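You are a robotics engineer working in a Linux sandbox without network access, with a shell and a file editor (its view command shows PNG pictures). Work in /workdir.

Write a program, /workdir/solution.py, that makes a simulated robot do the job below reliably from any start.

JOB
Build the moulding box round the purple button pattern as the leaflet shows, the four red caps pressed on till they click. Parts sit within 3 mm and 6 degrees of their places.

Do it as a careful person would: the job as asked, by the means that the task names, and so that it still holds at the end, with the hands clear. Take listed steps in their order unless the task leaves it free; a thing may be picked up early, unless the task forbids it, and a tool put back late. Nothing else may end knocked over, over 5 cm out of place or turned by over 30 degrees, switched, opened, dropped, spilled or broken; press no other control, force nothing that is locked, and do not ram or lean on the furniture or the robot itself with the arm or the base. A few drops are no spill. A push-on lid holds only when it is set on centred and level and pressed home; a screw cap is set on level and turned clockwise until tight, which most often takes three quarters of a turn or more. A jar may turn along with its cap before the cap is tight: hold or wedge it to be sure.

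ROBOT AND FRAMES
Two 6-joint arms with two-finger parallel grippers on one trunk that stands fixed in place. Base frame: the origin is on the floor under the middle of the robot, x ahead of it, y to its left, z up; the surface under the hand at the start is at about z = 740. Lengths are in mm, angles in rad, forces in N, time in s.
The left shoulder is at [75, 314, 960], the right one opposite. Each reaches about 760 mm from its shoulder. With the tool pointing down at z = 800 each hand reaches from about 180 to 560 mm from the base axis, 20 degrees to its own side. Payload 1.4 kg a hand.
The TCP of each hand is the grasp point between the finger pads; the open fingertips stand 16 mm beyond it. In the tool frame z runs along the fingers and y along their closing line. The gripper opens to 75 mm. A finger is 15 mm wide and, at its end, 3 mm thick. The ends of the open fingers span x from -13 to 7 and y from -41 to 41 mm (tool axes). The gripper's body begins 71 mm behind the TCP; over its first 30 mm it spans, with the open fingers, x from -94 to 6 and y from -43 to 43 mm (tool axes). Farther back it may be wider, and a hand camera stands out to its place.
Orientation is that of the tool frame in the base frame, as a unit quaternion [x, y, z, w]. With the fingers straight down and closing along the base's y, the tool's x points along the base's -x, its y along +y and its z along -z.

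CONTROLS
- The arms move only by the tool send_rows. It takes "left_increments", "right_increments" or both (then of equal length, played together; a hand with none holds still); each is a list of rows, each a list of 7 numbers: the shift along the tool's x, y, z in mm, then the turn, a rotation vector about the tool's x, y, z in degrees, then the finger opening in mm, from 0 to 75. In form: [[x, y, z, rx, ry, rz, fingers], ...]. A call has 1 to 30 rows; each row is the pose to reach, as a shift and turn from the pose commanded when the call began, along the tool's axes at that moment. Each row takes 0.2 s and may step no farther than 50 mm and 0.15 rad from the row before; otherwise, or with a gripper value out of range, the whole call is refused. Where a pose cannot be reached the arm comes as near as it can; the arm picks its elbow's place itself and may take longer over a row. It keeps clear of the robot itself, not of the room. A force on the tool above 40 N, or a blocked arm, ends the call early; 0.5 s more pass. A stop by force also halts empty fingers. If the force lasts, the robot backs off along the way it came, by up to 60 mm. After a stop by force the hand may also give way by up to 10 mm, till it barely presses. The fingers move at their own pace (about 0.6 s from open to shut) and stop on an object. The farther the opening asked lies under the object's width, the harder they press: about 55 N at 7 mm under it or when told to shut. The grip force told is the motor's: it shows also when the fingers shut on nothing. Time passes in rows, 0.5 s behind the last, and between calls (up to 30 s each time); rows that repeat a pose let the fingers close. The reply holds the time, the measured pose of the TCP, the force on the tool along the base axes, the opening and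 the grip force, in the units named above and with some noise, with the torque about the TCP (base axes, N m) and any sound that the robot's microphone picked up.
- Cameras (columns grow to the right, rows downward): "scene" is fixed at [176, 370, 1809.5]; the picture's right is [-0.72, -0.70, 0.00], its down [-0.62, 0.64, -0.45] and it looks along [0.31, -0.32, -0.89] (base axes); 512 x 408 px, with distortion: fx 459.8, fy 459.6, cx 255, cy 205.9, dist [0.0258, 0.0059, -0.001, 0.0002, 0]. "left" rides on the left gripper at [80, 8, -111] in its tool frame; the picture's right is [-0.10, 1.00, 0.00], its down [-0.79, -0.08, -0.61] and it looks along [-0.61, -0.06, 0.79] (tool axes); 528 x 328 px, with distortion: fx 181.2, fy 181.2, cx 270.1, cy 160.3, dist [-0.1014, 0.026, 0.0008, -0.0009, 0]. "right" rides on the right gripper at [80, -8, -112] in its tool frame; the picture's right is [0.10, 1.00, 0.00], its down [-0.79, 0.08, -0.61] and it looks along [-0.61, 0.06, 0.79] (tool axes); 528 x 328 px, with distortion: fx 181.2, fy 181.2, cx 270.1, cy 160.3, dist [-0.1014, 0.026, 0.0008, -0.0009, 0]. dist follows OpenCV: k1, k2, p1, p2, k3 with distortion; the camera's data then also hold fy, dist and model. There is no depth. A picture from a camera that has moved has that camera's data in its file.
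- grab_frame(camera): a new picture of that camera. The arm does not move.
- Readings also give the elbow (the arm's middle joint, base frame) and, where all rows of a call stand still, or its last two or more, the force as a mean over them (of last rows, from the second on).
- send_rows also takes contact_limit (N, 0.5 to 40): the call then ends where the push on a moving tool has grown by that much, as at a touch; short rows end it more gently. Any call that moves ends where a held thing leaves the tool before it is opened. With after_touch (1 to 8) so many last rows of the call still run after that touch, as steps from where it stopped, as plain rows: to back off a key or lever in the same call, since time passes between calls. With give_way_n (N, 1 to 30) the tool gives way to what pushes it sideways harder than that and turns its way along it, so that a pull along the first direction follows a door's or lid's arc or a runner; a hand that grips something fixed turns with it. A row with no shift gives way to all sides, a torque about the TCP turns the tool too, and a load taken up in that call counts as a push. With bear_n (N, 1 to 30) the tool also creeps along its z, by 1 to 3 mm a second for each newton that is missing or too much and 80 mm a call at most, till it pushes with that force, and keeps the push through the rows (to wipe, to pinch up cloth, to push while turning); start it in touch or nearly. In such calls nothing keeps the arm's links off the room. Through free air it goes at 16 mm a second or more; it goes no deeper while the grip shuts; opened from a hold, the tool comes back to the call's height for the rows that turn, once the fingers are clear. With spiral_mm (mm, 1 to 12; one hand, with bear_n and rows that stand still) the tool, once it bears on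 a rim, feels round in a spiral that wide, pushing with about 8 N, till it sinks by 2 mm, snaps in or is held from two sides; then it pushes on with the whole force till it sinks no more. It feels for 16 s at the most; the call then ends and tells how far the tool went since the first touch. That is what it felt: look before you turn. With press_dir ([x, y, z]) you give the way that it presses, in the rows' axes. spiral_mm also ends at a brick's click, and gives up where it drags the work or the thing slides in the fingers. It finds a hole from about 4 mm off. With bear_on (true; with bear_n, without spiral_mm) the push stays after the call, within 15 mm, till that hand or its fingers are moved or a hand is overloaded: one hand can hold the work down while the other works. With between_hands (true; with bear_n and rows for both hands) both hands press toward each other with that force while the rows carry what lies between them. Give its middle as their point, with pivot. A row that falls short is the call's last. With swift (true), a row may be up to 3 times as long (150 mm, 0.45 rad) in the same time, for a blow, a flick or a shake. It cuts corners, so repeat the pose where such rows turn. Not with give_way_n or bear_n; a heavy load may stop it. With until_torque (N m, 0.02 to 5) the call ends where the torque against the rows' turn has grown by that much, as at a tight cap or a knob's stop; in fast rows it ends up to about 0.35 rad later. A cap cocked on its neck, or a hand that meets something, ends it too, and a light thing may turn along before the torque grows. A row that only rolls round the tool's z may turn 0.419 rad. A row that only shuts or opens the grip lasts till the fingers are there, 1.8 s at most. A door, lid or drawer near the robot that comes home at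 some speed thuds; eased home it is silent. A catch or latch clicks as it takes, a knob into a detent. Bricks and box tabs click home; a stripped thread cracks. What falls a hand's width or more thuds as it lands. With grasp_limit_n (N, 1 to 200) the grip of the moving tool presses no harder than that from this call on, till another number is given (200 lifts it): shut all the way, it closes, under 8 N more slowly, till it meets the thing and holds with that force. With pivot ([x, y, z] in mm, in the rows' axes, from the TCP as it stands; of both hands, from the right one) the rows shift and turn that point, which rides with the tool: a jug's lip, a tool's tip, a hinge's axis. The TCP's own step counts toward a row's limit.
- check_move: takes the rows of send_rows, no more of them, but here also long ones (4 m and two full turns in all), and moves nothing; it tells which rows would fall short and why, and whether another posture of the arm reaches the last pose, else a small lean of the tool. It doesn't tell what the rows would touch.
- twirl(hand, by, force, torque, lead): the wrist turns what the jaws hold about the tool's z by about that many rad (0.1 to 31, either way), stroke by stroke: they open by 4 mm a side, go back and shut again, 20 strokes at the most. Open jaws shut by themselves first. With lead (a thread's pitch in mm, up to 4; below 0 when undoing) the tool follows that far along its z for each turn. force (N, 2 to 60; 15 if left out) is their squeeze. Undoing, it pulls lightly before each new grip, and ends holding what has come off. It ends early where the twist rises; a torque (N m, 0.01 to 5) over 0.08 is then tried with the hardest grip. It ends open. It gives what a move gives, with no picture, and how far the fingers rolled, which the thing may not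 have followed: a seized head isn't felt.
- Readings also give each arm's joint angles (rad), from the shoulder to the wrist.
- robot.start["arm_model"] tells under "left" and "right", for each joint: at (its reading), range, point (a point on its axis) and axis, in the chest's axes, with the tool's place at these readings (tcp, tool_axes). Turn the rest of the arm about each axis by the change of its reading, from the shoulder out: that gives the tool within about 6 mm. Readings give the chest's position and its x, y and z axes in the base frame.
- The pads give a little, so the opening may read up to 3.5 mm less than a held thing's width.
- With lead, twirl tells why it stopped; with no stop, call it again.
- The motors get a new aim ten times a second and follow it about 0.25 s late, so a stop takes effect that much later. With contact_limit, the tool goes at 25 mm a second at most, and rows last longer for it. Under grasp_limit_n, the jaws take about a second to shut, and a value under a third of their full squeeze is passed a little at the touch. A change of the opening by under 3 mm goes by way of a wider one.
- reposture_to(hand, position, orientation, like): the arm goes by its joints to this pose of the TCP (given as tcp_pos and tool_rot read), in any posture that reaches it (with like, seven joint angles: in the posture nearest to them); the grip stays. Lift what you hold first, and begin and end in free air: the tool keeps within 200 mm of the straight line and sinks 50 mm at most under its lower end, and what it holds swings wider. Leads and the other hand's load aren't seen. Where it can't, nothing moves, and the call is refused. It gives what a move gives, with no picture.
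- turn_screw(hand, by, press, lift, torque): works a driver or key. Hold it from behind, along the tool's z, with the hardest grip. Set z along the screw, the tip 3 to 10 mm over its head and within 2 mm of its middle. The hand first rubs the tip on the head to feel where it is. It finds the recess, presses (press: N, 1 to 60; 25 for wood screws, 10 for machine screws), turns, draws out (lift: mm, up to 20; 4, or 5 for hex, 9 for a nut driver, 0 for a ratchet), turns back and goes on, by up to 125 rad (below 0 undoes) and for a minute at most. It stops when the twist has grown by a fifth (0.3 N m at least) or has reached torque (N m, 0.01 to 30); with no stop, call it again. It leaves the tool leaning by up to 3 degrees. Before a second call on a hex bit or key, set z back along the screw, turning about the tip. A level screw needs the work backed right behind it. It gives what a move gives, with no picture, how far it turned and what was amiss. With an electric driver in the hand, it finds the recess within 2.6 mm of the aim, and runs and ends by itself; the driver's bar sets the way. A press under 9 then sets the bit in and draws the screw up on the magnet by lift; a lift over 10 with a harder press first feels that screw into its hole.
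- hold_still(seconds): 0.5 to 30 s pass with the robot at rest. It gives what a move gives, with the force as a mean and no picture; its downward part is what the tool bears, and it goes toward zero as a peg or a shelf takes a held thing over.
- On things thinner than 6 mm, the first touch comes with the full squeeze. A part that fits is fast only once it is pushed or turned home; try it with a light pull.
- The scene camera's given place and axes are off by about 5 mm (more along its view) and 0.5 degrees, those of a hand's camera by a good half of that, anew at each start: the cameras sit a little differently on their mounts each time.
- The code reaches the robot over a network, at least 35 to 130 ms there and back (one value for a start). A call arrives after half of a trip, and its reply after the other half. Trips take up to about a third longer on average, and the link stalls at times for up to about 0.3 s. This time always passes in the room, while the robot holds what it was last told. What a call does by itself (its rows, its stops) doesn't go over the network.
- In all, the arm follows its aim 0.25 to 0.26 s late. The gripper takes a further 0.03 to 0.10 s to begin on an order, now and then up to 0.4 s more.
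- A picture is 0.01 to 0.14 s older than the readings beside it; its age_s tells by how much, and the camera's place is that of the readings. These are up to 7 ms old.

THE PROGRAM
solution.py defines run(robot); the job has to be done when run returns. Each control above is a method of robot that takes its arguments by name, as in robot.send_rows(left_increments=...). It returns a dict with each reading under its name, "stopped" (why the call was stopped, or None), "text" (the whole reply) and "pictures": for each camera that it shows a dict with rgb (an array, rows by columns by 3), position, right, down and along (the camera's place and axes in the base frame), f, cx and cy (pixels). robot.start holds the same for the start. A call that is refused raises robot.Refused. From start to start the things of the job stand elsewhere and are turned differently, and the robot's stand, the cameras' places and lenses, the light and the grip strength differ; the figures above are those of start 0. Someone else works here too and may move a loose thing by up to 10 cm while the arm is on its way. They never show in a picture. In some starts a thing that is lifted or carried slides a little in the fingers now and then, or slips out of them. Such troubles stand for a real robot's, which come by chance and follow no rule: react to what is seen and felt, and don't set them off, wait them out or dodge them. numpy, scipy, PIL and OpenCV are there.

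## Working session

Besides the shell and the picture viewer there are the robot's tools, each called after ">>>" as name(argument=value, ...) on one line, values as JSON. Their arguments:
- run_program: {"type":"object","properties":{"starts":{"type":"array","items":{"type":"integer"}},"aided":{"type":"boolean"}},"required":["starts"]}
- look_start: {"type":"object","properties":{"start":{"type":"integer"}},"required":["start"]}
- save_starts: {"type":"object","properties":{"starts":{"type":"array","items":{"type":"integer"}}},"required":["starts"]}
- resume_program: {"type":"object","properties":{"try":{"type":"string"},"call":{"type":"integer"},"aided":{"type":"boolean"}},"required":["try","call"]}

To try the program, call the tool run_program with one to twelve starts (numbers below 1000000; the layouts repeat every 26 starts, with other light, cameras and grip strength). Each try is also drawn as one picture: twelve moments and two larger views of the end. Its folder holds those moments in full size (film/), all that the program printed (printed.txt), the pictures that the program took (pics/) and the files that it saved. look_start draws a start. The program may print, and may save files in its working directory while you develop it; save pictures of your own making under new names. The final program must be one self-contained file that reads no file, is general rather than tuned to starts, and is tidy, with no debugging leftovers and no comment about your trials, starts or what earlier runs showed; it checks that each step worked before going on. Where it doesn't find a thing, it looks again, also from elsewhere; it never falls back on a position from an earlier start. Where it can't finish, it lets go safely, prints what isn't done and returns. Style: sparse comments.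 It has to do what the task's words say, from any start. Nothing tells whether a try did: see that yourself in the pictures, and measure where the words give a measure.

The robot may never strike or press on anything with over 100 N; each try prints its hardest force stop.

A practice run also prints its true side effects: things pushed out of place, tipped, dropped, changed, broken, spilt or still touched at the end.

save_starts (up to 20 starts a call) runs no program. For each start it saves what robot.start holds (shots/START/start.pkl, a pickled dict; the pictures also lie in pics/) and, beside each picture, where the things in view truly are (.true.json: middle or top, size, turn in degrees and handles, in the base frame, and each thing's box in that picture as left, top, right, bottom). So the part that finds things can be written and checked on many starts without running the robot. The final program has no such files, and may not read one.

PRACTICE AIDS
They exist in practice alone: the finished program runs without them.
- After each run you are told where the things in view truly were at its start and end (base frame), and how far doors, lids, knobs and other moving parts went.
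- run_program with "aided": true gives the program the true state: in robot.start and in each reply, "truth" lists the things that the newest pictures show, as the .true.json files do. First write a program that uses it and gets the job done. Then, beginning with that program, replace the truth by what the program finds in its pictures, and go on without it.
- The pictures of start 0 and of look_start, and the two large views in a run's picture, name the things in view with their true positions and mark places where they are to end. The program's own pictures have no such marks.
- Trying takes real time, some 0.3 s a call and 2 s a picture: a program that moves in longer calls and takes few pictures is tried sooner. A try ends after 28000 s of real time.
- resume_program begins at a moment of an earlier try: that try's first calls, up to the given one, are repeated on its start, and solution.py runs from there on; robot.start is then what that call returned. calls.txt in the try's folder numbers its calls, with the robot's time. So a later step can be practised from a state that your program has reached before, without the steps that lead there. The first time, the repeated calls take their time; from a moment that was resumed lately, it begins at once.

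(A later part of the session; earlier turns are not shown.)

```bash
cd /workdir; cat > w/s.sh <<'EOF'
grep -E "=====|FETCH|DELIVER|PLUNGED \[|LOWERED \[|CHECK|TEXT|DROPPED|gone|found|press|shut|Error|Trouble" runs/$1/trace.txt | cut -c1-170
EOF
sh w/s.sh 014_start2 | sed -n '10,400p'
```

```text
[24 56s] ===== 0 pattern
[24 56s] FETCH pattern right 8.06 [-181.45  -92.07    8.01] lean 0.00 opening 72 rise 20.30
[27 75s] gone pattern [-181.45  -92.07    8.01] 0.00 1.00
[27 75s] found pattern [-137.01  -40.75    8.01] 0.00
[27 75s] FETCH pattern right 8.06 [-137.29  -42.74    7.97] lean 0.07 opening 72 rise 20.36
[35 90s] shut 53.20 54
[38 93s] DELIVER False [ -80. -190.    0.] tilt 0.00 lean 0.69
[50 114s] FETCH pattern left 1.76 [ -79.96 -190.21    7.89] lean 30.00 opening 72 rise 20.43
[62 143s] shut 53.30 54
[65 145s] DELIVER True [ 0.  0. 16.] tilt 0.00 lean 30.66
[83 168s] PLUNGED [-0.26 -0.12 -1.16 -0.45  0.37 -0.03]
[102 189s] PLUNGED [-0.24  0.07 -1.5   0.13 -0.07  0.07]
[121 208s] PLUNGED [-0.79 -0.16 -4.1   0.08  0.27 -0.04]
[124 211s] LOWERED [-0.8  -0.13 -0.1   0.06  0.32 -0.06]
[128 216s] CHECK pattern 0.97 104 [ 0.53 -1.68  0.44] [-0.52  0.08 -1.68  0.43  0.1  -0.01]
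[128 216s] ===== 1 cone
[128 216s] FETCH cone left 0.43 [-177.12  128.12   10.01] lean 0.00 opening 34 rise 27.30
[140 246s] shut 14.50 16
[143 249s] DELIVER True [ 0. 54. 20.] tilt 0.00 lean 2.03
[154 265s] PLUNGED [-0.09 -0.11 -1.72 -0.02  0.38 -0.59]
[159 270s] PLUNGED [-0.38 -0.41 -1.64 -0.05  0.75 -0.11]
[184 294s] PLUNGED [-0.32 -0.3  -1.51  0.08  0.39 -2.01]
[195 304s] PLUNGED [-0.28 -0.43 -6.47  0.58  0.23 -0.26]
[198 307s] LOWERED [-0.19 -0.5   0.03  0.4   0.34 -0.06]
[202 311s] CHECK cone 0.98 50 [ 0.03 -1.38  0.62] [-0.03  0.01 -1.38 -0.34 -0.53 -0.01]
[202 311s] ===== 2 cone
[202 311s] FETCH cone right 0.74 [-159.72 -196.06   10.01] lean 12.00 opening 34 rise 26.41
[211 337s] shut 14.80 16
[214 340s] DELIVER True [  0. -54.  20.] tilt 0.00 lean 11.97
[224 355s] PLUNGED [-0.29  0.01 -0.64 -0.13  0.04 -0.42]
[249 379s] PLUNGED [-0.53 -0.21 -2.14 -0.02  0.25 -0.59]
[270 399s] PLUNGED [-0.56 -0.3  -2.53 -0.05  0.24  0.68]
[273 402s] LOWERED [-0.26 -0.12 -1.59  0.48  0.18  0.11]
[277 406s] CHECK cone 1.00 45 [ 0.19 -0.86  0.61] [-0.15 -0.12 -0.86 -0.26 -0.55 -0.01]
[277 406s] ===== 3 notched wall
[277 406s] FETCH notched wall left 3.01 [ 30. 245.  23.] lean 48.00 opening 24.00 rise 38.95
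[291 440s] shut 4.90 6.00
[294 443s] DELIVER True [52.  0. 20.] tilt 0.00 lean 48.64
[317 469s] PLUNGED [ 0.22 -0.46 -6.45  0.29  0.18 -0.05]
[320 474s] LOWERED [ 0.64 -1.36  0.75 -0.56 -0.22 -0.07]
[324 479s] CHECK notched wall 0.70 77 [ 0.45 -0.    2.41] [ 0.01 -0.45 -0.    2.21  0.69 -0.67]
[324 479s] ===== 4 notched wall
[324 479s] FETCH notched wall left 2.09 [ 90. 245.  23.] lean 10.80 opening 24.00 rise 39.62
[337 507s] shut 5.00 6.00
[340 510s] DELIVER True [-52.   0.  20.] tilt 0.00 lean 6.07
[370 550s] PLUNGED [-0.53 -0.01 -2.87  0.14  0.42 -0.07]
[373 555s] LOWERED [-1.01 -0.26 -1.89 -0.02  0.38 -0.15]
[377 560s] CHECK notched wall 0.97 267 [ 0.51 -1.61  0.94] [-0.5   0.06 -1.61 -0.71  0.61 -0.03]
[377 560s] ===== 5 short wall
[377 560s] FETCH short wall left 1.09 [-90.  245.   23.7] lean 30.00 opening 24 rise 31.81
[386 581s] shut 5.00 6
[389 584s] DELIVER True [  0. -68.  20.] tilt 0.00 lean 29.78
[406 608s] PLUNGED [ 0.41 -0.34  0.09 -0.09 -0.64  0.04]
[416 618s] PLUNGED [-0.57 -0.12  0.02  0.23  0.03  0.01]
[430 634s] PLUNGED [-0.57  0.3  -0.21  0.43  0.32 -0.03]
[439 644s] PLUNGED [-0.59  0.26 -0.55  0.37  0.62  0.01]
[446 651s] PLUNGED [-0.52  0.25 -0.48  0.11  0.56  0.01]
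[479 686s] PLUNGED [ 1.52 -0.24 -4.25  0.15 -0.32 -0.04]
[482 691s] LOWERED [ 0.96 -0.33  6.29 -0.22 -0.33 -0.2 ]
[486 696s] CHECK short wall 0.95 60 [ 0.18 -0.46  0.38] [-0.05  0.17 -0.46  0.17  0.26 -0.21]
[486 696s] ===== 6 short wall
[486 696s] FETCH short wall left 0.17 [-30.  245.   23.7] lean 12.00 opening 24 rise 30.85
[495 714s] shut 5.30 6
[498 717s] DELIVER True [ 0. 68. 20.] tilt 0.00 lean 11.41
[512 736s] PLUNGED [  0.24  -0.66 -12.27  -0.25   0.73   0.01]
[515 741s] LOWERED [ 0.12 -0.5  -0.76 -0.12  0.42 -0.05]
[519 746s] CHECK short wall 0.99 100 [ 0.11 -0.8   0.74] [-0.11  0.01 -0.8  -0.68 -0.04  0.28]
[519 746s] ===== 7 cap
[519 746s] FETCH cap left 3.00 [-134.79 -273.49    7.01] lean 42.00 opening 46 rise 22.00
[527 771s] shut 26.50 28
[530 774s] DELIVER True [52. 68. 68.] tilt 0.00 lean 42.31
[548 795s] PLUNGED [-0.15 -0.58 -5.62 -0.15  0.14 -0.16]
[550 799s] press 6 [-0.26  4.04  2.42  3.08  5.86 -1.3 ] [3.0, -1.1, 10.3]
[551 800s] TEXT heard: snap
[551 800s] press 12 [ 0.17  4.73  0.54  5.79  3.38 -0.13] [1.1, -0.6, 17.5]
[552 801s] press 18 [-0.88  3.11  6.09  2.41  1.03 -0.28] [-1.6, -0.3, 23.8]
[553 802s] TEXT stopped in row 3 (left hand): the arm was blocked; the commanded pose is now the measured one
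[554 803s] press 24 [  1.07 -10.97  -3.74 -13.92 -11.45  -1.36] [-3.2, 0.4, 3.7]
[555 805s] TEXT stopped in row 7 (left hand): the arm was blocked; the commanded pose is now the measured one
[556 806s] press 30 [-0.32 -3.38  7.59 -8.78  1.5  -0.01] [-5.3, 0.8, 2.9]
[558 807s] LOWERED [ 0.14 -1.04  0.01  0.3   0.11  0.05]
[562 812s] CHECK cap 1.00 74 [ 1.51 -0.44  0.67] [ 0.65 -1.36 -0.44  0.32 -0.59 -0.49]
[562 812s] ===== 8 cap
[562 812s] FETCH cap right 2.00 [-185.1  -361.88    7.01] lean 30.00 opening 46 rise 21.81
[573 841s] shut 26.60 28
[576 844s] DELIVER True [ 52. -68.  68.] tilt 0.00 lean 29.20
[627 912s] PLUNGED [-0.31  0.01 -1.21 -0.96  0.81 -9.74]
[667 954s] PLUNGED [-0.24 -0.23 -0.89  0.15  0.87  0.58]
[680 967s] PLUNGED [-0.7  -0.67 -0.97  0.16  1.07  0.76]
[705 991s] PLUNGED [-0.51 -0.24 -0.92  0.32  1.17  1.84]
[713 999s] PLUNGED [-0.83 -0.29 -1.    0.6   1.24  1.13]
[723 1009s] PLUNGED [-0.67 -0.24 -0.92  0.58  1.28  1.81]
[726 1014s] press 6 [-2.79  2.18  1.63  1.79 -3.14 -1.13] [2.0, 1.2, 11.8]
[727 1015s] press 12 [-1.96  0.72  5.59  0.25 -3.52 -0.9 ] [1.0, 0.3, 17.1]
[728 1016s] press 18 [-0.3   2.82  7.07  2.66 -0.85  0.46] [2.7, 2.2, 23.7]
[729 1017s] TEXT stopped in row 3 (right hand): the arm was blocked; the commanded pose is now the measured one
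[730 1018s] press 24 [  0.58 -12.53  -3.29 -11.48   6.53   0.68] [-7.9, -4.7, 0.2]
[731 1020s] TEXT stopped in row 6 (right hand): the arm was blocked; the commanded pose is now the measured one
[732 1021s] press 30 [ 2.21 -4.23  8.69 -2.89  0.16  0.1 ] [-15.1, -9.3, -1.2]
[734 1022s] LOWERED [ 4.13 -3.83  5.91 -0.11 -1.19 -0.51]
[738 1026s] CHECK cap 0.08 95 [0. 0. 0.] [-0.3  -2.53  2.82 -0.81  2.05  0.03]
[738 1026s] FETCH cap right 1.86 [ 52. -68.  75.] lean 30.00 opening 46 rise 23.31
[740 1037s] gone cap [ 52. -68.  75.] 0.00 0.96
[740 1037s] found cap [  54.29 -136.13    7.01] 0.00
[740 1037s] FETCH cap right 2.00 [ -49.8  -426.86   -1.99] lean 30.00 opening 46 rise 21.81
[783 1107s] shut 26.30 28
[786 1109s] DELIVER True [ 52. -68.  68.] tilt 0.00 lean 22.79
[820 1154s] TEXT heard: snap
[837 1177s] PLUNGED [ 1.4   0.63 -8.4  -0.68  0.83  1.29]
[839 1181s] press 6 [ 0.19  3.08  8.34 -2.06  1.79 -1.89] [8.2, 3.7, 16.1]
[840 1182s] press 12 [ -0.5  -10.7   34.98 -15.28  -0.37  -1.27] [1.6, 1.0, 21.9]
[841 1183s] TEXT stopped in row 3 (right hand): the arm was blocked; the commanded pose is now the measured one
[842 1184s] press 18 [  1.44 -24.54  25.01 -30.6   -3.49   1.63] [-5.6, -2.5, 2.5]
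[843 1186s] TEXT stopped in row 6 (right hand): the arm was blocked; the commanded pose is now the measured one
[844 1187s] press 24 [  1.13 -14.3   30.51 -22.57  -0.81   1.05] [-16.2, -7.6, -1.7]
[845 1189s] TEXT stopped in row 6 (right hand): the arm was blocked; the commanded pose is now the measured one
[846 1190s] press 30 [  0.11  -5.89  12.58 -10.05   0.27   0.69] [-16.5, -7.9, -1.5]
[848 1190s] LOWERED [ 1.96  0.95 -1.64  0.52 -1.41  1.18]
[852 1195s] CHECK cap 1.00 69 [ 0.81 -0.76  1.18] [ 0.74  0.35 -0.76  0.64  0.99  0.36]
[852 1195s] ===== 9 cap
[852 1195s] FETCH cap right 2.00 [ -27.99 -246.72    7.01] lean 30.00 opening 46 rise 21.81
[877 1233s] shut 26.90 28
[880 1236s] DELIVER True [-52.  68.  68.] tilt 0.00 lean 29.76
[915 1277s] TEXT heard: snap
[916 1277s] PLUNGED [ 0.41 -0.01 -6.92 -1.16  0.22 -5.97]
[918 1280s] press 6 [ 1.59  6.13  1.14  0.93 -5.07 -5.52] [0.7, 0.5, 14.3]
[919 1282s] press 12 [ 3.32  1.27  8.73  2.53 -1.42 -0.16] [-0.1, 0.4, 20.6]
[920 1283s] press 18 [ 2.26  0.75  7.47 -2.98 -0.65 -0.18] [4.3, 4.8, 28.2]
[921 1284s] TEXT stopped in row 3 (right hand): the arm was blocked; the commanded pose is now the measured one
[922 1285s] press 24 [ -1.56 -17.52   5.76 -18.85   9.3   -0.31] [-6.3, -7.1, 0.7]
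[923 1287s] TEXT stopped in row 7 (right hand): the arm was blocked; the commanded pose is now the measured one
[924 1288s] press 30 [  1.01 -19.25  40.86 -34.13   1.5   -3.06] [-9.6, -12.4, 0.1]
[926 1289s] LOWERED [ 0.8   0.09 -0.    0.45 -0.41  0.19]
[930 1293s] CHECK cap 0.68 73 [ 1.13 -0.34  0.59] [ 1.12  0.13 -0.34  0.55 -0.2   1.16]
[930 1293s] ===== 10 cap
[930 1293s] FETCH cap right 0.99 [  53.43 -136.16    7.  ] lean 12.00 opening 46 rise 20.93
[972 1358s] shut 26.70 28
[975 1361s] DELIVER True [-52. -68.  68.] tilt 0.00 lean 20.50
[1025 1427s] PLUNGED [-4.29  2.76 -0.42  0.76  1.64 -2.92]
[1074 1487s] PLUNGED [-3.74 -0.32 -0.32 -0.24  1.91 -0.7 ]
[1122 1544s] PLUNGED [-1.15  1.56 -0.43  0.44  1.76 -1.52]
[1164 1590s] PLUNGED [-1.26  0.93 -0.39  1.11  1.96 -1.91]
[1180 1608s] PLUNGED [-1.64  1.   -0.13  0.75  1.7  -0.87]
[1201 1631s] PLUNGED [-0.53  0.76 -0.18  1.52  1.65 -1.13]
[1204 1636s] press 6 [ -4.72   1.56   8.74  -6.79 -14.48   5.25] [1.5, -1.1, 16.3]
[1205 1638s] press 12 [ -7.46   2.75  17.26  -9.59 -19.97   7.29] [2.7, -2.8, 22.5]
[1206 1639s] press 18 [ -8.34  12.14  14.06 -11.34 -20.7    7.21] [3.4, -1.0, 26.9]
[1207 1640s] TEXT stopped in row 3 (right hand): the arm was blocked; the commanded pose is now the measured one
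[1208 1641s] press 24 [-10.51 -20.05   5.31 -17.03 -40.23   8.81] [-2.4, -1.3, 4.0]
[1209 1643s] TEXT stopped in row 7 (right hand): the arm was blocked; the commanded pose is now the measured one
[1210 1644s] press 30 [-4.26 -0.81  3.29 -1.37 -0.41 -0.1 ] [-2.6, -1.9, 3.7]
[1212 1645s] LOWERED [-1.39 -1.38  7.01  7.99  3.91 -4.15]
[1216 1650s] CHECK cap 0.00 67 [0. 0. 0.] [0. 0. 0. 0. 0. 0.]
[1216 1650s] FETCH cap right 0.43 [-52. -68.  75.] lean 0.00 opening 46 rise 21.30
[1219 1666s] gone cap [-52. -68.  75.] 0.00 0.99
[1219 1666s] found cap [ -79.06 -187.42    7.01] 0.00
[1219 1666s] FETCH cap right 0.43 [ -78.79 -187.07    7.01] lean 0.02 opening 46 rise 21.31
[1233 1699s] FETCH cap right 0.42 [ -77.8  -187.05    7.02] lean 0.01 opening 46 rise 21.30
[1236 1704s] found cap [ -70.59 -177.26   13.97] 89.98
[1236 1704s] FETCH cap right 3.06 [ -70.59 -177.26   13.97] lean 48.03 opening 46 rise 35.53
[1279 1771s] shut 26.70 28
[1282 1774s] DELIVER True [-52. -68.  68.] tilt 0.00 lean 44.69
[1334 1844s] PLUNGED [ -0.99  -1.96   3.04  -0.01   0.16 -10.02]
[1353 1864s] PLUNGED [ 0.68  0.7   1.02  0.26 -0.15  0.64]
[1389 1903s] PLUNGED [-0.34  0.16 -2.33  0.74  1.01 -0.17]
[1426 1943s] PLUNGED [-3.14 -3.81 -2.4   0.48  1.45 -1.24]
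[1445 1962s] PLUNGED [-0.42 -0.85 -3.12 -0.71  0.23  0.2 ]
[1447 1965s] press 6 [ 0.16  1.31  4.09 -9.52 -8.3   1.89] [3.1, 5.5, 10.5]
[1448 1966s] TEXT heard: snap
[1448 1966s] press 12 [  4.19   2.08  16.5  -18.55  14.62  -9.04] [3.8, 9.1, 17.3]
[1449 1967s] press 18 [ 2.72  3.04 11.09 -5.96  2.62 -1.99] [2.7, 4.2, 23.1]
[1450 1968s] press 24 [ 2.    4.75  6.89 -9.48  1.38 -2.04] [2.7, 3.7, 29.3]
[1451 1970s] TEXT stopped in row 3 (right hand): the arm was blocked; the commanded pose is now the measured one
[1452 1971s] press 30 [  1.32 -19.84   6.15  -3.39  26.76 -10.2 ] [-2.7, -1.7, 3.3]
[1454 1971s] LOWERED [ 0.34 -0.53 -2.17 -0.2  -1.94  0.44]
[1458 1976s] CHECK cap 1.00 71 [ 0.37 -0.73  1.63] [-0.15 -0.34 -0.73 -1.63 -0.   -0.14]
[1458 1976s] ===== 11 bridge
[1458 1976s] FETCH bridge right 2.05 [  61.65 -323.53    9.76] lean 32.35 opening 48 rise 26.17
[1472 2003s] FETCH bridge right 2.42 [  59.19 -319.96    9.75] lean 27.78 opening 48 rise 28.73
[1475 2017s] FETCH bridge right 2.09 [  69.88 -320.94    8.72] lean 32.30 opening 48 rise 26.43
[1478 2032s] FETCH bridge right 2.54 [  71.27 -317.75    9.79] lean 27.85 opening 48 rise 28.99
[1503 2073s] shut 30.20 30
[1506 2075s] DELIVER True [ 0.  0. 57.] tilt 0.00 lean 29.97
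[1534 2112s] PLUNGED [ 0.2  -0.36 -8.05 -0.11 -0.24 -0.18]
[1537 2115s] LOWERED [ 0.59 -0.2  -1.49  0.01 -0.21 -0.2 ]
[1541 2119s] CHECK bridge 0.95 330 [ 0.6  -1.64  0.3 ] [ 0.52 -0.29 -1.64 -0.15 -0.22 -0.13]
[1541 2119s] ===== 12 pin
[1541 2119s] FETCH pin right 1.01 [-122.55 -350.04   52.01] lean 30.00 opening 44 rise 25.31
[1567 2155s] shut 24.50 26
[1570 2157s] DELIVER True [ 0.  0. 32.] tilt 0.00 lean 31.48
[1605 2199s] PLUNGED [ -1.65   0.63 -18.02  -0.82   2.5    0.7 ]
[1608 2203s] LOWERED [ 4.37  1.36 -1.66 -0.46 -1.   -0.84]
[1612 2208s] CHECK pin 0.78 111 [0.65 0.19 3.52] [ 0.28  0.59  0.19 -0.79 -3.43  0.41]
```

```bash
cd /workdir; awk -F'[][ ]' '$2>=975 && $2<=1030' runs/014_start2/trace.txt | grep -v gauge | cut -c1-170
```

```text
[975 1361s] look right q 0.86 940 [-0.68  0.25  0.51 -0.05 -0.02  0.09] sd [0.09 0.09 0.06 0.04 0.03 0.02]
[975 1361s] DELIVER True [-52. -68.  68.] tilt 0.00 lean 20.50
[977 1366s] look right q 0.88 290 [ 0.22 -0.22 -0.2   0.05  0.   -0.11] sd [0.3  0.32 0.26 0.08 0.08 0.06]
[979 1367s] look right q 0.88 299 [ 0.02 -0.12  0.13  0.03  0.01 -0.03] sd [0.28 0.3  0.21 0.08 0.08 0.05]
[979 1367s] ALIGN [ 5.14 -2.86  4.38 -0.9  -1.98  1.12]
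[979 1367s] settle [ 5.14 -2.86  4.38 -0.9  -1.97  1.12]
[980 1369s] settle [ 2.74 -2.28  3.23 -0.54 -1.59  1.1 ]
[981 1370s] settle [ 2.36 -2.12  2.29 -0.46 -1.54  0.9 ]
[982 1372s] settle [ 2.41 -2.1   2.34 -0.47 -1.51  0.83]
[983 1374s] settle [ 2.41 -2.06  2.34 -0.47 -1.48  0.77]
[984 1375s] settle [ 2.45 -2.05  2.41 -0.47 -1.47  0.74]
[985 1376s] settle [ 2.39 -1.9   2.5  -0.42 -1.39  0.63]
[986 1378s] settle [ 2.54 -1.84  2.42 -0.4  -1.44  0.63]
[988 1379s] look right q 0.87 288 [-0.04  0.16  0.02  0.05  0.02 -0.  ] sd [0.28 0.29 0.2  0.08 0.08 0.04]
[988 1379s] ALIGN [ 3.01 -1.98  1.99 -0.15 -1.43  0.49]
[988 1379s] settle [ 3.01 -1.98  1.99 -0.14 -1.42  0.49]
[989 1381s] kick [  0.     0.   -14.78   5.13  19.24 -21.37] [-0.03  0.53  0.04 -0.23 16.59 -0.18]
[989 1381s] settle [ 1.55  0.26  3.73  0.65 -0.87  0.5 ]
[990 1382s] kick [  0.     0.   -15.2    5.58   2.65 -21.7 ] [-1.16  0.35 -0.05 -1.04 -0.1  -0.35]
[990 1382s] settle [ 1.37  0.24  3.79  0.63 -0.83  0.49]
[991 1383s] kick [  0.     0.   -15.34   6.44   2.35 -21.8 ] [-0.29  0.26 -0.18 -0.25  0.1  -0.02]
[991 1383s] settle [ 1.28  0.23  3.82  0.62 -0.81  0.49]
[992 1384s] kick [  0.     0.   -15.38   6.81   2.19 -21.97] [ 0.2   0.34 -0.3   0.18  0.75  0.07]
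[992 1384s] settle [ 1.18  0.31  3.9   0.66 -0.79  0.49]
[993 1386s] settle [ 1.09  0.17  3.87  0.62 -0.77  0.49]
[994 1387s] settle [ 1.28 -0.14  3.67  0.51 -0.86  0.51]
[995 1389s] settle [ 1.37 -0.32  3.59  0.45 -0.9   0.51]
[997 1390s] look right q 0.84 295 [ 0.1   0.15  0.11  0.06 -0.01 -0.01] sd [0.27 0.28 0.2  0.07 0.07 0.04]
[997 1390s] ALIGN [ 1.54 -0.29  3.26  0.63 -0.86  0.47]
[997 1390s] settle [ 1.54 -0.29  3.26  0.62 -0.86  0.47]
[998 1392s] kick [  0.     0.   -14.53   6.33   5.81 -21.3 ] [ 0.19  0.49  0.32 -0.27  4.69  1.28]
[998 1392s] settle [ 1.13  0.34  3.95  0.85 -0.72  0.52]
[999 1393s] settle [ 1.12  0.31  4.06  0.86 -0.72  0.53]
[1000 1395s] settle [ 1.27  0.31  4.08  0.85 -0.72  0.46]
[1001 1396s] settle [ 1.27  0.31  4.08  0.85 -0.72  0.46]
[1002 1398s] settle [ 1.24  0.28  4.07  0.85 -0.72  0.47]
[1003 1399s] settle [ 1.21  0.29  4.07  0.85 -0.71  0.46]
[1004 1400s] settle [ 1.15  0.27  4.06  0.84 -0.7   0.47]
[1006 1402s] look right q 0.86 297 [-0.04  0.11  0.13  0.04  0.    0.01] sd [0.26 0.27 0.2  0.07 0.07 0.04]
[1006 1402s] ALIGN [ 1.13  0.05  3.82  0.92 -0.67  0.44]
[1006 1402s] settle [ 1.13  0.05  3.82  0.92 -0.67  0.44]
[1007 1404s] kick [  0.     0.   -15.6    8.06   2.85 -21.87] [-0.89  1.53 -0.11  1.47  1.15 -0.5 ]
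[1007 1404s] settle [ 1.32  0.36  4.59  1.   -0.7   0.42]
[1008 1405s] settle [ 1.2   0.22  4.33  0.97 -0.71  0.42]
[1009 1406s] settle [ 1.2   0.22  4.33  0.97 -0.71  0.42]
[1010 1408s] settle [ 1.36  0.18  4.44  0.96 -0.74  0.4 ]
[1011 1409s] settle [ 1.43 -0.02  4.32  0.89 -0.78  0.4 ]
[1012 1411s] settle [ 1.69 -0.    3.8   0.88 -0.87  0.32]
[1013 1412s] settle [ 1.67 -0.03  3.8   0.88 -0.87  0.32]
[1015 1414s] look right q 0.86 289 [-0.26  0.2   0.09  0.05  0.04  0.04] sd [0.25 0.26 0.19 0.07 0.07 0.04]
[1015 1414s] ALIGN [ 1.53 -0.34  3.67  0.97 -0.82  0.3 ]
[1015 1414s] settle [ 1.53 -0.34  3.67  0.96 -0.81  0.3 ]
[1016 1415s] kick [  0.    -9.21   0.    -6.88   5.82 -12.76] [ -0.21 -26.24   9.45 -37.44   7.61   3.17]
[1016 1415s] settle [-4.83 -1.6  -4.5   0.68  1.    0.43]
[1017 1416s] kick [ 0.    0.   17.36  4.67 -2.03  2.39] [ -0.78  -0.21  43.61  -1.89 -24.99  22.98]
[1017 1416s] settle [ 5.41 -1.06  4.26  0.05 -1.06  1.6 ]
[1018 1418s] settle [ 4.83 -1.57  3.93 -0.05 -1.1   1.86]
[1019 1419s] settle [ 4.65 -1.32  4.07  0.05 -1.06  1.91]
[1020 1421s] settle [ 4.68 -1.29  4.08  0.05 -1.07  1.91]
[1021 1422s] settle [ 4.53 -1.33  3.95  0.06 -1.06  1.91]
[1022 1424s] settle [ 4.4  -1.17  4.    0.12 -1.02  1.91]
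[1024 1427s] PLUNGED read [-5.34  2.87 -1.73  0.84  1.9  -2.74]
[1025 1427s] look right q 0.89 288 [-0.88  0.71 -1.15 -0.04  0.23  0.25] sd [0.63 0.63 0.36 0.16 0.17 0.07]
[1025 1427s] PLUNGED [-4.29  2.76 -0.42  0.76  1.64 -2.92]
[1028 1430s] look right q 0.88 297 [-0.51  0.2  -0.24  0.02  0.08  0.06] sd [0.27 0.28 0.23 0.07 0.07 0.05]
[1028 1430s] ALIGN [ 5.21 -2.92  4.58 -0.97 -2.2   1.57]
[1028 1430s] settle [ 5.21 -2.92  4.58 -0.96 -2.18  1.56]
[1029 1432s] settle [ 3.84 -2.25  4.17 -0.72 -1.87  1.27]
[1030 1433s] settle [ 1.56 -1.8   2.41 -0.43 -1.47  1.18]
```

```bash
cd /workdir; awk -F'[][ ]' '$2>=65 && $2<=122' runs/014_start2/trace.txt | grep -v gauge | cut -c1-170
```

```text
[65 145s] look left q 0.88 782 [ 0.41 -0.12  0.01  0.02 -0.03 -0.06] sd [0.08 0.08 0.08 0.04 0.04 0.03]
[65 145s] DELIVER True [ 0.  0. 16.] tilt 0.00 lean 30.66
[68 154s] look left q 0.89 1086 [ 1.17  0.33  0.   -0.16  0.02 -0.12] sd [0.12 0.04 0.04 0.04 0.04 0.04]
[70 156s] look left q 0.90 1182 [-0.   -0.3   0.12  0.01  0.01 -0.01] sd [0.08 0.03 0.03 0.03 0.03 0.03]
[70 156s] ALIGN [ 1.11 -0.78  1.27 -0.76 -0.2  -0.1 ]
[70 156s] settle [ 1.11 -0.78  1.27 -0.76 -0.19 -0.1 ]
[71 157s] kick [ -3.59   0.     0.    -5.61 -11.74  -3.01] [-2.08 -1.67  1.25 -6.03 -7.65 -0.11]
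[71 157s] settle [ 0.28 -0.03  0.78 -0.27 -0.15 -0.11]
[72 157s] look left q 0.90 1098 [-0.45 -1.07  0.29 -0.04 -0.02 -0.1 ] sd [0.07 0.03 0.03 0.02 0.02 0.02]
[72 157s] ALIGN [-0.83 -1.04  0.96 -0.32 -0.04 -0.22]
[72 157s] settle [-0.83 -1.04  0.96 -0.32 -0.04 -0.22]
[73 159s] kick [ 0.    0.    0.    0.86 -7.37 -2.47] [ 0.28 -0.38  0.13  7.66 -5.11 -1.29]
[73 159s] settle [ 1.09 -0.94  1.   -0.22 -0.48 -0.11]
[74 160s] kick [ 0.    0.    0.   -5.75 -2.31 -1.76] [ 0.1   0.02 -0.03 -0.3  -0.27 -2.28]
[74 160s] settle [ 0.95 -0.88  0.97 -0.2  -0.41 -0.  ]
[75 161s] kick [ 0.    0.    0.   -5.49 -2.04  0.32] [ 0.15 -0.23  0.41 -1.58 -0.27  0.23]
[75 161s] settle [ 0.79 -0.74  1.01 -0.16 -0.37 -0.  ]
[76 162s] kick [ 0.    0.    0.   -4.6  -1.79  0.19] [-0.14  0.05  0.25 -4.7  -1.85 -0.  ]
[76 162s] settle [ 0.18 -0.09  0.84  0.01 -0.24  0.02]
[77 162s] look left q 0.90 1105 [-0.12  0.17 -0.31  0.05  0.02  0.02] sd [0.07 0.03 0.03 0.02 0.02 0.02]
[77 162s] ALIGN [-0.5   0.28  0.61 -0.03 -0.12  0.05]
[77 162s] settle [-0.5   0.28  0.61 -0.03 -0.12  0.05]
[78 163s] kick [0.   0.   0.   2.22 0.25 0.67] [ 0.07 -0.84  0.44  7.9   0.59  0.11]
[78 163s] settle [ 1.04 -0.52  0.94 -0.21 -0.45  0.04]
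[79 164s] kick [ 0.    0.    0.   -5.04 -0.09  0.58] [  0.65  -0.26   0.44 -10.13  -0.35   0.34]
[79 164s] settle [-0.79  0.41  0.66  0.   -0.04  0.04]
[80 165s] kick [0.   0.   0.   3.61 0.23 0.39] [-0.7   0.02 -0.22  5.24 -0.38 -0.32]
[80 165s] settle [ 0.12  0.01  0.78 -0.08 -0.25  0.05]
[81 165s] look left q 0.90 1108 [ 0.12  0.08 -0.34  0.03 -0.01  0.01] sd [0.06 0.03 0.03 0.02 0.02 0.02]
[81 165s] ALIGN [-0.29  0.18  0.59 -0.02 -0.21  0.05]
[82 168s] PLUNGED read [-0.48  0.18 -1.27  0.11  0.38 -0.03]
[83 168s] look left q 0.90 1171 [ 0.2   0.12  0.2   0.08 -0.06  0.  ] sd [0.1  0.03 0.03 0.03 0.03 0.03]
[83 168s] PLUNGED [-0.26 -0.12 -1.16 -0.45  0.37 -0.03]
[86 171s] look left q 0.90 1219 [0.05 0.98 0.29 0.05 0.06 0.11] sd [0.07 0.03 0.03 0.03 0.02 0.02]
[86 171s] ALIGN [ 0.4   0.39  6.21  0.04 -0.22  0.13]
[86 171s] settle [ 0.4   0.39  6.21  0.04 -0.22  0.13]
[87 173s] kick [  0.   -12.42   0.    -0.83   3.05   1.67] [-0.48  0.16  0.02  0.85  0.49  0.74]
[87 173s] settle [ 0.52  0.15  6.29 -0.   -0.26  0.09]
[88 174s] kick [  0.   -12.43   0.    -1.7    2.08   1.08] [ 0.08 -1.67  1.14 -6.05  5.77  3.67]
[88 174s] settle [-0.81 -0.3   5.86 -0.17  0.04 -0.11]
[89 175s] kick [  0.   -11.39   0.     2.37  -3.56  -1.46] [-1.15  0.27 -0.47  6.   -2.2  -2.29]
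[89 175s] settle [ 0.12 -0.77  5.91 -0.23 -0.18 -0.04]
[90 176s] kick [  0.   -11.15   0.    -2.24  -3.54  -0.05] [ 0.5  -0.62  0.41 -0.96 -3.57  0.08]
[90 176s] settle [ 0.27 -0.36  5.69 -0.12 -0.2  -0.01]
[91 178s] kick [  0.   -10.96   0.    -1.8   -1.11  -0.01] [-1.63 -2.13  0.31 -2.15  0.36 -0.23]
[91 178s] settle [-0.24 -0.49  4.63 -0.09 -0.12 -0.03]
[92 179s] kick [ 0.   -8.81  0.   -0.34 -2.95 -0.06] [-0.08 -0.18 -0.08  0.16 -1.45  0.59]
[92 179s] settle [-0.09 -0.33  4.47 -0.04 -0.17 -0.04]
[93 180s] kick [ 0.   -8.59  0.   -0.42 -1.86 -0.48] [ 1.15 -2.35  0.07  0.41 -4.1  -0.14]
[93 180s] settle [ 0.53  0.43  3.13  0.15 -0.3   0.05]
[94 181s] kick [  0.     0.   -11.19   9.46   3.34  -0.5 ] [-0.32  0.21 -4.1   9.34  3.74 -0.51]
[95 181s] look left q 0.90 1189 [-0.02  0.62 -1.2   0.05  0.03  0.05] sd [0.06 0.02 0.03 0.02 0.02 0.02]
[95 181s] ALIGN [ 1.31  0.06  1.44 -0.43 -0.56  0.1 ]
[95 181s] settle [ 1.31  0.06  1.44 -0.42 -0.56  0.1 ]
[96 183s] kick [  0.    -9.23  13.4  -17.02   3.39   1.08] [  0.44  -8.92  23.21 -19.87   7.1    0.84]
[96 183s] settle [ 1.31 -1.07  3.04 -0.54 -0.04  0.  ]
[97 184s] kick [ 0.    0.   -9.93  1.93 -2.31  0.69] [-0.02  0.46 -5.96  0.92 -3.47  1.53]
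[97 184s] settle [ 0.51 -0.32  1.38 -0.41 -0.02 -0.01]
[98 185s] kick [ 0.    0.    0.   -2.61 -0.6  -0.02] [ 0.2   0.02 -0.27 -0.13 -0.56 -0.74]
[98 185s] settle [ 0.45 -0.22  1.29 -0.39 -0.    0.01]
[99 186s] kick [ 0.    0.    0.   -2.25 -0.18  0.38] [-0.54 -0.09  0.47 -1.6  -0.02 -0.96]
[99 186s] settle [ 0.17 -0.17  1.35 -0.36  0.07  0.03]
[100 186s] look left q 0.89 1146 [-0.05  0.01 -0.14 -0.01  0.03 -0.02] sd [0.07 0.03 0.03 0.02 0.02 0.02]
[100 186s] ALIGN [-0.33  0.04  1.43 -0.36  0.21  0.01]
[101 189s] PLUNGED read [-0.17 -0.   -0.12  0.38 -0.14 -0.03]
[102 189s] look left q 0.89 1165 [ 0.56  0.02  1.42 -0.04 -0.13 -0.04] sd [0.1  0.03 0.03 0.03 0.03 0.03]
[102 189s] PLUNGED [-0.24  0.07 -1.5   0.13 -0.07  0.07]
[105 192s] look left q 0.90 1166 [ 0.64  0.35  0.99 -0.02 -0.09  0.02] sd [0.07 0.03 0.03 0.03 0.02 0.02]
[105 192s] ALIGN [ 2.51 -0.97  1.61 -0.75 -0.76 -0.03]
[105 192s] settle [ 2.51 -0.97  1.61 -0.75 -0.75 -0.03]
[106 194s] kick [ -2.96   0.     0.   -11.11  -7.68  -2.24] [ -2.26   0.78   7.16 -13.31  -7.25   0.15]
[106 194s] settle [ 1.63  0.54  2.81 -0.18 -0.49  0.04]
[107 195s] kick [ 0.   -5.75  0.   -4.29  6.24 -1.16] [ 1.41 -1.18  0.58 -1.96  5.21 -1.45]
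[107 195s] settle [ 1.08  0.41  2.8  -0.29 -0.3   0.06]
[108 196s] kick [ 0.   -8.69  6.28 -8.64  4.43  0.01] [ 0.16 -4.06  5.26 -9.35  3.99  0.99]
[108 196s] settle [-0.22  0.33  2.01 -0.31  0.1  -0.02]
[109 198s] kick [ 0.   -4.14  0.    1.61  0.9  -0.57] [ 0.47 -4.65  0.69 -0.06  1.75  0.41]
[109 198s] settle [-0.23  0.07 -0.09 -0.4   0.13 -0.05]
[110 198s] look left q 0.89 1072 [-0.51 -0.04 -0.93 -0.01  0.11  0.01] sd [0.07 0.03 0.03 0.03 0.02 0.02]
[110 198s] ALIGN [-1.21 -0.12 -0.9  -0.21  0.31 -0.06]
[110 198s] settle [-1.21 -0.12 -0.9  -0.21  0.31 -0.06]
[111 199s] kick [ 0.    0.    0.    4.01 -3.46 -0.14] [ 0.77 -0.47  0.61  6.85 -1.43 -0.04]
[111 199s] settle [ 0.5  -0.35 -0.76 -0.3  -0.02 -0.01]
[112 200s] kick [ 0.    0.    0.   -2.58 -0.6   0.12] [ 0.12 -0.05  0.53 -3.19 -0.95  0.07]
[112 200s] settle [ 0.11  0.05 -0.78 -0.21  0.08  0.01]
[113 200s] look left q 0.89 1058 [ 0.11  0.21 -0.08  0.01  0.01  0.03] sd [0.07 0.03 0.03 0.02 0.02 0.02]
[113 200s] ALIGN [-0.53 -0.07 -0.85 -0.2   0.19 -0.03]
[113 200s] settle [-0.53 -0.07 -0.85 -0.19  0.19 -0.03]
[114 202s] kick [ 0.    0.    0.    1.71 -1.62 -0.11] [ 0.48  0.21 -0.02  4.64 -1.95  0.26]
[114 202s] settle [ 0.67 -0.04 -0.74 -0.22 -0.06  0.01]
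[115 203s] kick [ 0.    0.    0.   -2.43  1.3  -0.08] [-0.35 -0.26  0.16 -8.54  3.83  0.09]
[115 203s] settle [-1.3   0.21 -0.92 -0.19  0.39 -0.04]
[116 204s] kick [ 0.    0.    0.    5.11 -2.07 -0.15] [ 0.18 -0.96  0.56  6.71 -2.96 -0.07]
[116 204s] settle [ 0.33 -0.05 -1.1  -0.21  0.03 -0.  ]
[117 205s] kick [ 0.    0.    0.   -1.26  0.47 -0.1 ] [ 0.45  0.57  0.04 -3.07 -0.9   0.15]
[117 205s] settle [-0.06  0.48 -1.21 -0.12  0.13  0.02]
[118 206s] kick [ 0.    0.    0.    1.37  2.14 -0.06] [-0.19  0.11 -0.66  3.07  0.97 -0.08]
[118 206s] settle [ 0.26  0.14 -1.28 -0.21  0.05  0.01]
[119 206s] look left q 0.88 1049 [ 0.11 -0.26  0.51 -0.03 -0.02 -0.01] sd [0.07 0.03 0.03 0.02 0.02 0.02]
[119 206s] ALIGN [-0.32  0.06 -0.74 -0.17  0.17 -0.01]
[120 208s] PLUNGED read [-0.92 -0.1  -3.06  0.17  0.11 -0.05]
[121 208s] look left q 0.89 1170 [ 0.26 -0.17  0.88 -0.   -0.2  -0.05] sd [0.1  0.03 0.03 0.03 0.03 0.03]
[121 208s] PLUNGED [-0.79 -0.16 -4.1   0.08  0.27 -0.04]
[122 210s] LOWERED read [-1.1  -0.31  0.53  0.11  0.21 -0.11]
```

```bash
cd /workdir; sh w/s.sh 014_start11 | sed -n '10,400p'; sh w/s.sh 014_start10 | sed -n '10,400p'; awk -F'[][ ]' '$2>=72 && $2<=112' runs/014_start11/trace.txt | grep -v gauge | cut -c1-170
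```

```text
[24 57s] FETCH pattern right 6.78 [-149.79    0.38    8.01] lean 0.00 opening 72 rise 20.30
[32 86s] shut 53.10 54
[35 89s] DELIVER True [ 0.    0.   17.88] tilt 4.00 lean 4.12
[55 118s] PLUNGED [-0.92 -0.45 -3.01 -0.99  0.26  0.11]
[58 121s] LOWERED [-0.88 -0.12  0.65 -0.94 -0.01  0.  ]
[62 126s] CHECK pattern 1.00 116 [ 0.65 -0.    1.65] [-0.63 -0.16 -0.    1.5   0.6  -0.33]
[62 126s] ===== 1 cone
[62 126s] FETCH cone right 0.98 [  -8.51 -195.34   10.01] lean 18.00 opening 34 rise 26.75
[71 148s] shut 14.50 16
[74 150s] DELIVER True [-0. 54. 20.] tilt 0.00 lean 15.44
[115 198s] PLUNGED [-3.3  -2.05 -0.36 -0.96 -0.27  0.46]
[123 205s] PLUNGED [-2.65 -1.83 -0.44 -1.24 -0.32  0.59]
[146 226s] PLUNGED [-1.64 -0.85 -0.59 -0.85 -0.6   0.52]
[183 262s] PLUNGED [-2.35 -1.19 -0.53 -0.97 -0.34  1.05]
[215 292s] PLUNGED [-0.68 -0.7  -0.65 -0.34  0.27  0.01]
[242 317s] PLUNGED [-1.35 -0.36 -0.76 -0.79  0.37  0.07]
[246 322s] LOWERED [-4.22 -2.04  6.59 -0.65  0.51  0.16]
[250 326s] CHECK cone 0.09 34 [0. 0. 0.] [-2.65 -0.75 -6.99  0.66 -2.58 -0.04]
[250 326s] FETCH cone right 1.00 [ 0. 54. 30.] lean 18.00 opening 34 rise 26.75
[252 339s] gone cone [ 0. 54. 30.] 0.26 0.57
[252 339s] found cone [-12.55  47.26  27.99] 90.02
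    raise Trouble(f"the {name} can't be brought to its place")
<run_path>.Trouble: the cone can't be brought to its place
[25 53s] ===== 0 pattern
[25 53s] FETCH pattern left 0.42 [-178.31  155.08    8.01] lean 0.00 opening 72 rise 20
[33 76s] shut 53.20 54
[36 78s] DELIVER True [ 0.  0. 16.] tilt 0.00 lean 0.56
[53 100s] PLUNGED [-0.6   0.3  -4.88  0.24  0.14 -0.11]
[56 103s] LOWERED [-0.49  0.3  -0.86  0.27  0.09 -0.13]
[60 107s] CHECK pattern 0.99 108 [ 0.75 -0.74  0.82] [-0.61  0.44 -0.74  0.75  0.3  -0.15]
[60 107s] ===== 1 cone
[60 107s] FETCH cone left 0.41 [-191.62   77.55   10.01] lean 0.00 opening 34 rise 25.30
[72 134s] shut 14.60 16
[75 136s] DELIVER True [ 0. 54. 20.] tilt 0.00 lean 1.76
[100 164s] PLUNGED [-0.48 -0.27 -2.61 -1.04  0.14  0.08]
[103 167s] LOWERED [ 0.19 -0.15 -0.01 -0.74  0.02  0.11]
[107 171s] CHECK cone 1.00 50 [ 0.28 -1.64  1.06] [-0.05  0.27 -1.64 -0.82  0.67  0.22]
[107 171s] ===== 2 cone
[107 171s] FETCH cone left 0.71 [-115.98  -46.18   10.01] lean 6.00 opening 34 rise 25.86
[111 193s] gone cone [-115.98  -46.18   10.01] 0.00 1.00
[111 193s] found cone [-175.45  -93.22   10.01] 0.00
[111 193s] FETCH cone left 0.71 [-174.95  -92.85   10.01] lean 5.98 opening 34 rise 25.87
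[125 215s] shut 14.90 16
[128 218s] DELIVER True [  0. -54.  20.] tilt 0.00 lean 3.99
[163 258s] PLUNGED [-0.85  0.51 -0.24  0.3  -0.15 -0.63]
[177 272s] PLUNGED [-1.95  1.08 -0.69  0.44  0.04 -0.52]
[214 310s] PLUNGED [-1.99  1.37 -0.73  0.52  0.04 -1.05]
[260 358s] PLUNGED [-1.02  0.86 -1.18  0.34  0.18 -0.5 ]
[306 406s] PLUNGED [-1.26  0.9  -0.98  0.13  0.2   0.21]
[318 418s] PLUNGED [-1.11  0.68 -1.26  0.17  0.23  0.21]
[322 422s] LOWERED [-2.34  1.51  6.3   0.35  0.35  0.01]
[326 427s] CHECK cone 0.19 42 [0. 0. 0.] [-1.31  0.97 -2.97 -1.65 -2.14  0.02]
[326 427s] FETCH cone left 0.74 [  0. -54.  30.] lean 12.00 opening 34 rise 26.35
[328 436s] gone cone [  0. -54.  30.] 0.20 0.74
[328 436s] found cone [-13.43 -54.57  28.  ] 90.00
    raise Trouble(f"the {name} can't be brought to its place")
<run_path>.Trouble: the cone can't be brought to its place
[72 148s] look right q 0.90 950 [-0.11  0.25  0.08  0.06  0.04  0.03] sd [0.11 0.13 0.09 0.03 0.04 0.04]
[74 150s] look right q 0.89 1076 [ 0.24  0.24 -0.31  0.05 -0.07  0.05] sd [0.1  0.12 0.09 0.02 0.03 0.03]
[74 150s] DELIVER True [-0. 54. 20.] tilt 0.00 lean 15.44
[76 158s] look right q 0.94 382 [-0.64  1.23 -0.75  0.04  0.17  0.01] sd [0.27 0.22 0.16 0.08 0.07 0.07]
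[78 159s] look right q 0.93 396 [ 0.14 -0.26  0.44 -0.07 -0.08 -0.02] sd [0.25 0.19 0.14 0.08 0.07 0.07]
[78 159s] ALIGN [-0.78 -2.77 -1.21 -0.22  0.57 -0.18]
[78 159s] settle [-0.78 -2.77 -1.21 -0.22  0.56 -0.18]
[79 160s] kick [ 0.    0.    0.    9.31  8.16 -1.89] [-1.14 -2.41 10.29  6.43  9.83 -0.84]
[79 160s] settle [-0.07  0.4   0.53  0.5   0.58 -0.11]
[80 161s] kick [ 0.    0.    0.   -0.81 -1.83  0.5 ] [ -0.14  -3.62  15.52 -16.69  -2.18   0.69]
[80 161s] settle [-0.33 -0.37  3.09  0.2   0.73 -0.1 ]
[81 162s] kick [  0.     0.   -11.91   9.89   0.46   0.66] [-0.48  2.98 -9.06  8.2   0.03 -0.79]
[81 162s] settle [-0.24 -0.2   2.73  0.27  0.66 -0.13]
[82 164s] kick [  0.     0.   -10.5    8.25   0.06   0.53] [-0.02 -1.22  2.01 -1.06  0.01  0.07]
[82 164s] settle [-0.2  -0.17  2.51  0.27  0.66 -0.13]
[83 165s] kick [ 0.    0.   -9.66  7.49  0.04  0.47] [ 0.55 -0.14 -0.28  4.66 -0.06  0.08]
[83 165s] settle [ 0.62  0.45  2.45  0.41  0.48 -0.13]
[84 166s] kick [ 0.    0.   -9.36  3.44  0.24 -0.25] [-0.31 -0.33 -5.24  6.97  0.22  0.31]
[84 166s] settle [ 1.4   1.18  1.25  0.6   0.28 -0.11]
[85 167s] kick [ 0.    0.    0.   -6.97 -0.01  0.13] [ -0.23  -0.85  14.35 -19.08  -0.14  -0.47]
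[85 167s] settle [-0.22 -0.18  3.72  0.23  0.71 -0.13]
[86 168s] kick [  0.     0.   -14.31  10.7    0.08   0.82] [ 0.25  0.4  -1.32  3.57  0.21  2.35]
[87 168s] look right q 0.87 388 [ 0.14  0.3   0.2   0.09 -0.05  0.  ] sd [0.22 0.17 0.12 0.06 0.06 0.06]
[87 168s] ALIGN [ 0.92  0.18  3.98  0.35  0.53 -0.04]
[87 168s] settle [ 0.92  0.18  3.98  0.35  0.52 -0.04]
[88 170s] kick [  0.     0.   -15.15   7.2    2.23  -0.6 ] [-0.14  0.38 -0.64  0.41  2.77 -0.75]
[88 170s] settle [ 0.55  0.6   3.99  0.47  0.63 -0.05]
[89 171s] kick [  0.     0.   -15.29   7.32  -0.64  -0.07] [-0.18  1.84 -7.4   8.44 -0.63  0.35]
[89 171s] settle [ 1.36  1.14  3.21  0.61  0.4  -0.03]
[90 172s] kick [  0.     0.   -12.24   1.63  -0.21  -1.03] [-0.41 -2.14  3.85 -2.08 -1.22 -0.63]
[90 172s] settle [ 1.53  1.05  3.06  0.56  0.37 -0.07]
[91 173s] kick [  0.     0.   -11.62   0.97   0.71  -1.13] [-0.89 -1.91  1.84  2.02  0.05  0.07]
[91 173s] settle [ 1.82  1.41  2.52  0.62  0.3  -0.06]
[92 174s] kick [ 0.    0.   -9.54 -2.09  0.19 -1.38] [  0.92  -0.24   0.34 -15.44   1.42  -1.02]
[92 174s] settle [-0.81 -0.52  2.33  0.24  0.89 -0.1 ]
[93 175s] kick [ 0.    0.   -9.08  9.71 -0.53  0.86] [ 0.77 -0.44  5.01  5.29  0.44  4.28]
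[93 175s] settle [0.58 0.48 3.44 0.43 0.64 0.11]
[94 176s] kick [  0.     0.   -13.16   6.13  -0.12  -0.51] [  0.22   3.19 -17.4    7.15  -0.15   0.25]
[94 176s] settle [ 0.   -0.08  0.72  0.41  0.65  0.13]
[95 176s] look right q 0.93 397 [-0.1   0.12 -0.21 -0.    0.03  0.01] sd [0.2  0.15 0.11 0.06 0.05 0.05]
[95 176s] ALIGN [0.76 0.08 0.29 0.6  0.48 0.11]
[95 176s] settle [0.76 0.08 0.29 0.6  0.48 0.11]
[96 178s] kick [ 0.    0.    0.   -2.24  1.88 -1.58] [ -0.8   -2.75  18.33 -16.18   0.89  -2.  ]
[96 178s] settle [-0.01 -0.17  3.45  0.44  0.77  0.03]
[97 179s] kick [  0.     0.   -13.23   9.45   0.57  -0.13] [-0.2   1.39 -3.45 12.71  0.17  0.12]
[97 179s] settle [1.68 1.32 3.43 0.77 0.39 0.04]
[98 180s] kick [  0.     0.   -13.04   0.94   0.02  -1.65] [ 0.22  2.53 -9.2   3.93 -0.21 -3.38]
[98 180s] settle [ 1.27  1.02  2.13  0.76  0.42 -0.12]
[99 182s] kick [ 0.    0.   -8.06 -0.58 -0.12 -1.33] [-0.1  -1.21  1.78 -2.86 -0.   -0.53]
[99 182s] settle [ 1.07  0.89  2.02  0.73  0.47 -0.14]
[100 183s] kick [ 0.    0.   -7.64  0.01 -0.2  -1.1 ] [ 0.24  1.64 -2.66  0.78 -0.04  0.16]
[100 183s] settle [ 0.92  0.72  2.03  0.71  0.49 -0.14]
[101 184s] kick [ 0.    0.   -7.7   0.89 -0.   -1.03] [-0.03 -0.3  -0.18 -0.2  -0.17 -1.28]
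[101 184s] settle [ 0.83  0.66  1.89  0.69  0.51 -0.21]
[102 185s] kick [ 0.    0.   -7.16  0.89 -0.03 -0.85] [-0.5  -3.5   2.5  -1.93  0.16 -0.74]
[102 185s] settle [ 0.74  0.72  1.17  0.69  0.54 -0.24]
[103 186s] kick [ 0.    0.    0.   -3.97 -0.34  0.49] [  0.16   0.37  14.69 -13.24   0.01   0.08]
[104 186s] look right q 0.93 373 [-0.28  0.19  0.14  0.03  0.04 -0.01] sd [0.19 0.14 0.1  0.05 0.05 0.05]
[104 186s] ALIGN [ 0.47 -0.11  4.78  0.5   0.76 -0.3 ]
[104 186s] settle [ 0.47 -0.11  4.78  0.5   0.76 -0.3 ]
[105 188s] kick [  0.     0.   -18.26  11.33   2.01   0.07] [ 0.21 -1.4  -2.18 -0.29  2.93  0.16]
[105 188s] settle [-0.1   0.1   3.96  0.59  0.9  -0.27]
[106 189s] kick [  0.     0.   -15.2   10.36  -0.7    0.55] [ -0.34  -0.08 -10.94   5.61  -0.02  -0.58]
[106 189s] settle [-0.75 -0.39  1.46  0.55  0.96 -0.29]
[107 190s] kick [ 0.    0.   -5.73  6.95 -0.92  0.69] [ 0.04  3.36 -6.75  5.39 -1.94  0.01]
[107 190s] settle [-0.37 -0.59  0.81  0.53  0.81 -0.31]
[108 191s] kick [0.   0.   0.   2.39 1.22 0.92] [ 0.3  -3.01 10.38  5.42  2.14  2.56]
[108 191s] settle [ 1.66  1.55  2.03  0.96  0.46 -0.17]
[109 192s] kick [ 0.    0.   -7.67 -3.2  -0.98 -1.73] [ -0.13  -0.25  -0.41 -10.51  -1.58  -3.21]
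[109 192s] settle [ 0.06 -0.07  1.83  0.59  0.79 -0.34]
[110 192s] look right q 0.94 396 [-0.21  0.08 -0.2  -0.01  0.04  0.  ] sd [0.18 0.14 0.1  0.05 0.05 0.05]
[110 192s] ALIGN [ 0.48 -0.22  1.66  0.54  0.71 -0.38]
[110 192s] settle [ 0.48 -0.22  1.66  0.54  0.7  -0.38]
[111 194s] kick [ 0.    0.   -6.28  3.44  2.38 -0.49] [-0.74 -1.73  5.43  6.02  1.55  0.63]
[111 194s] settle [ 1.73  1.3   2.19  0.83  0.48 -0.33]
[112 195s] kick [ 0.    0.   -8.26 -2.41  0.31 -1.46] [ -0.05   1.82   0.43 -12.25  -0.1   -1.35]
[112 195s] settle [-0.25 -0.33  2.81  0.48  0.91 -0.4 ]
```

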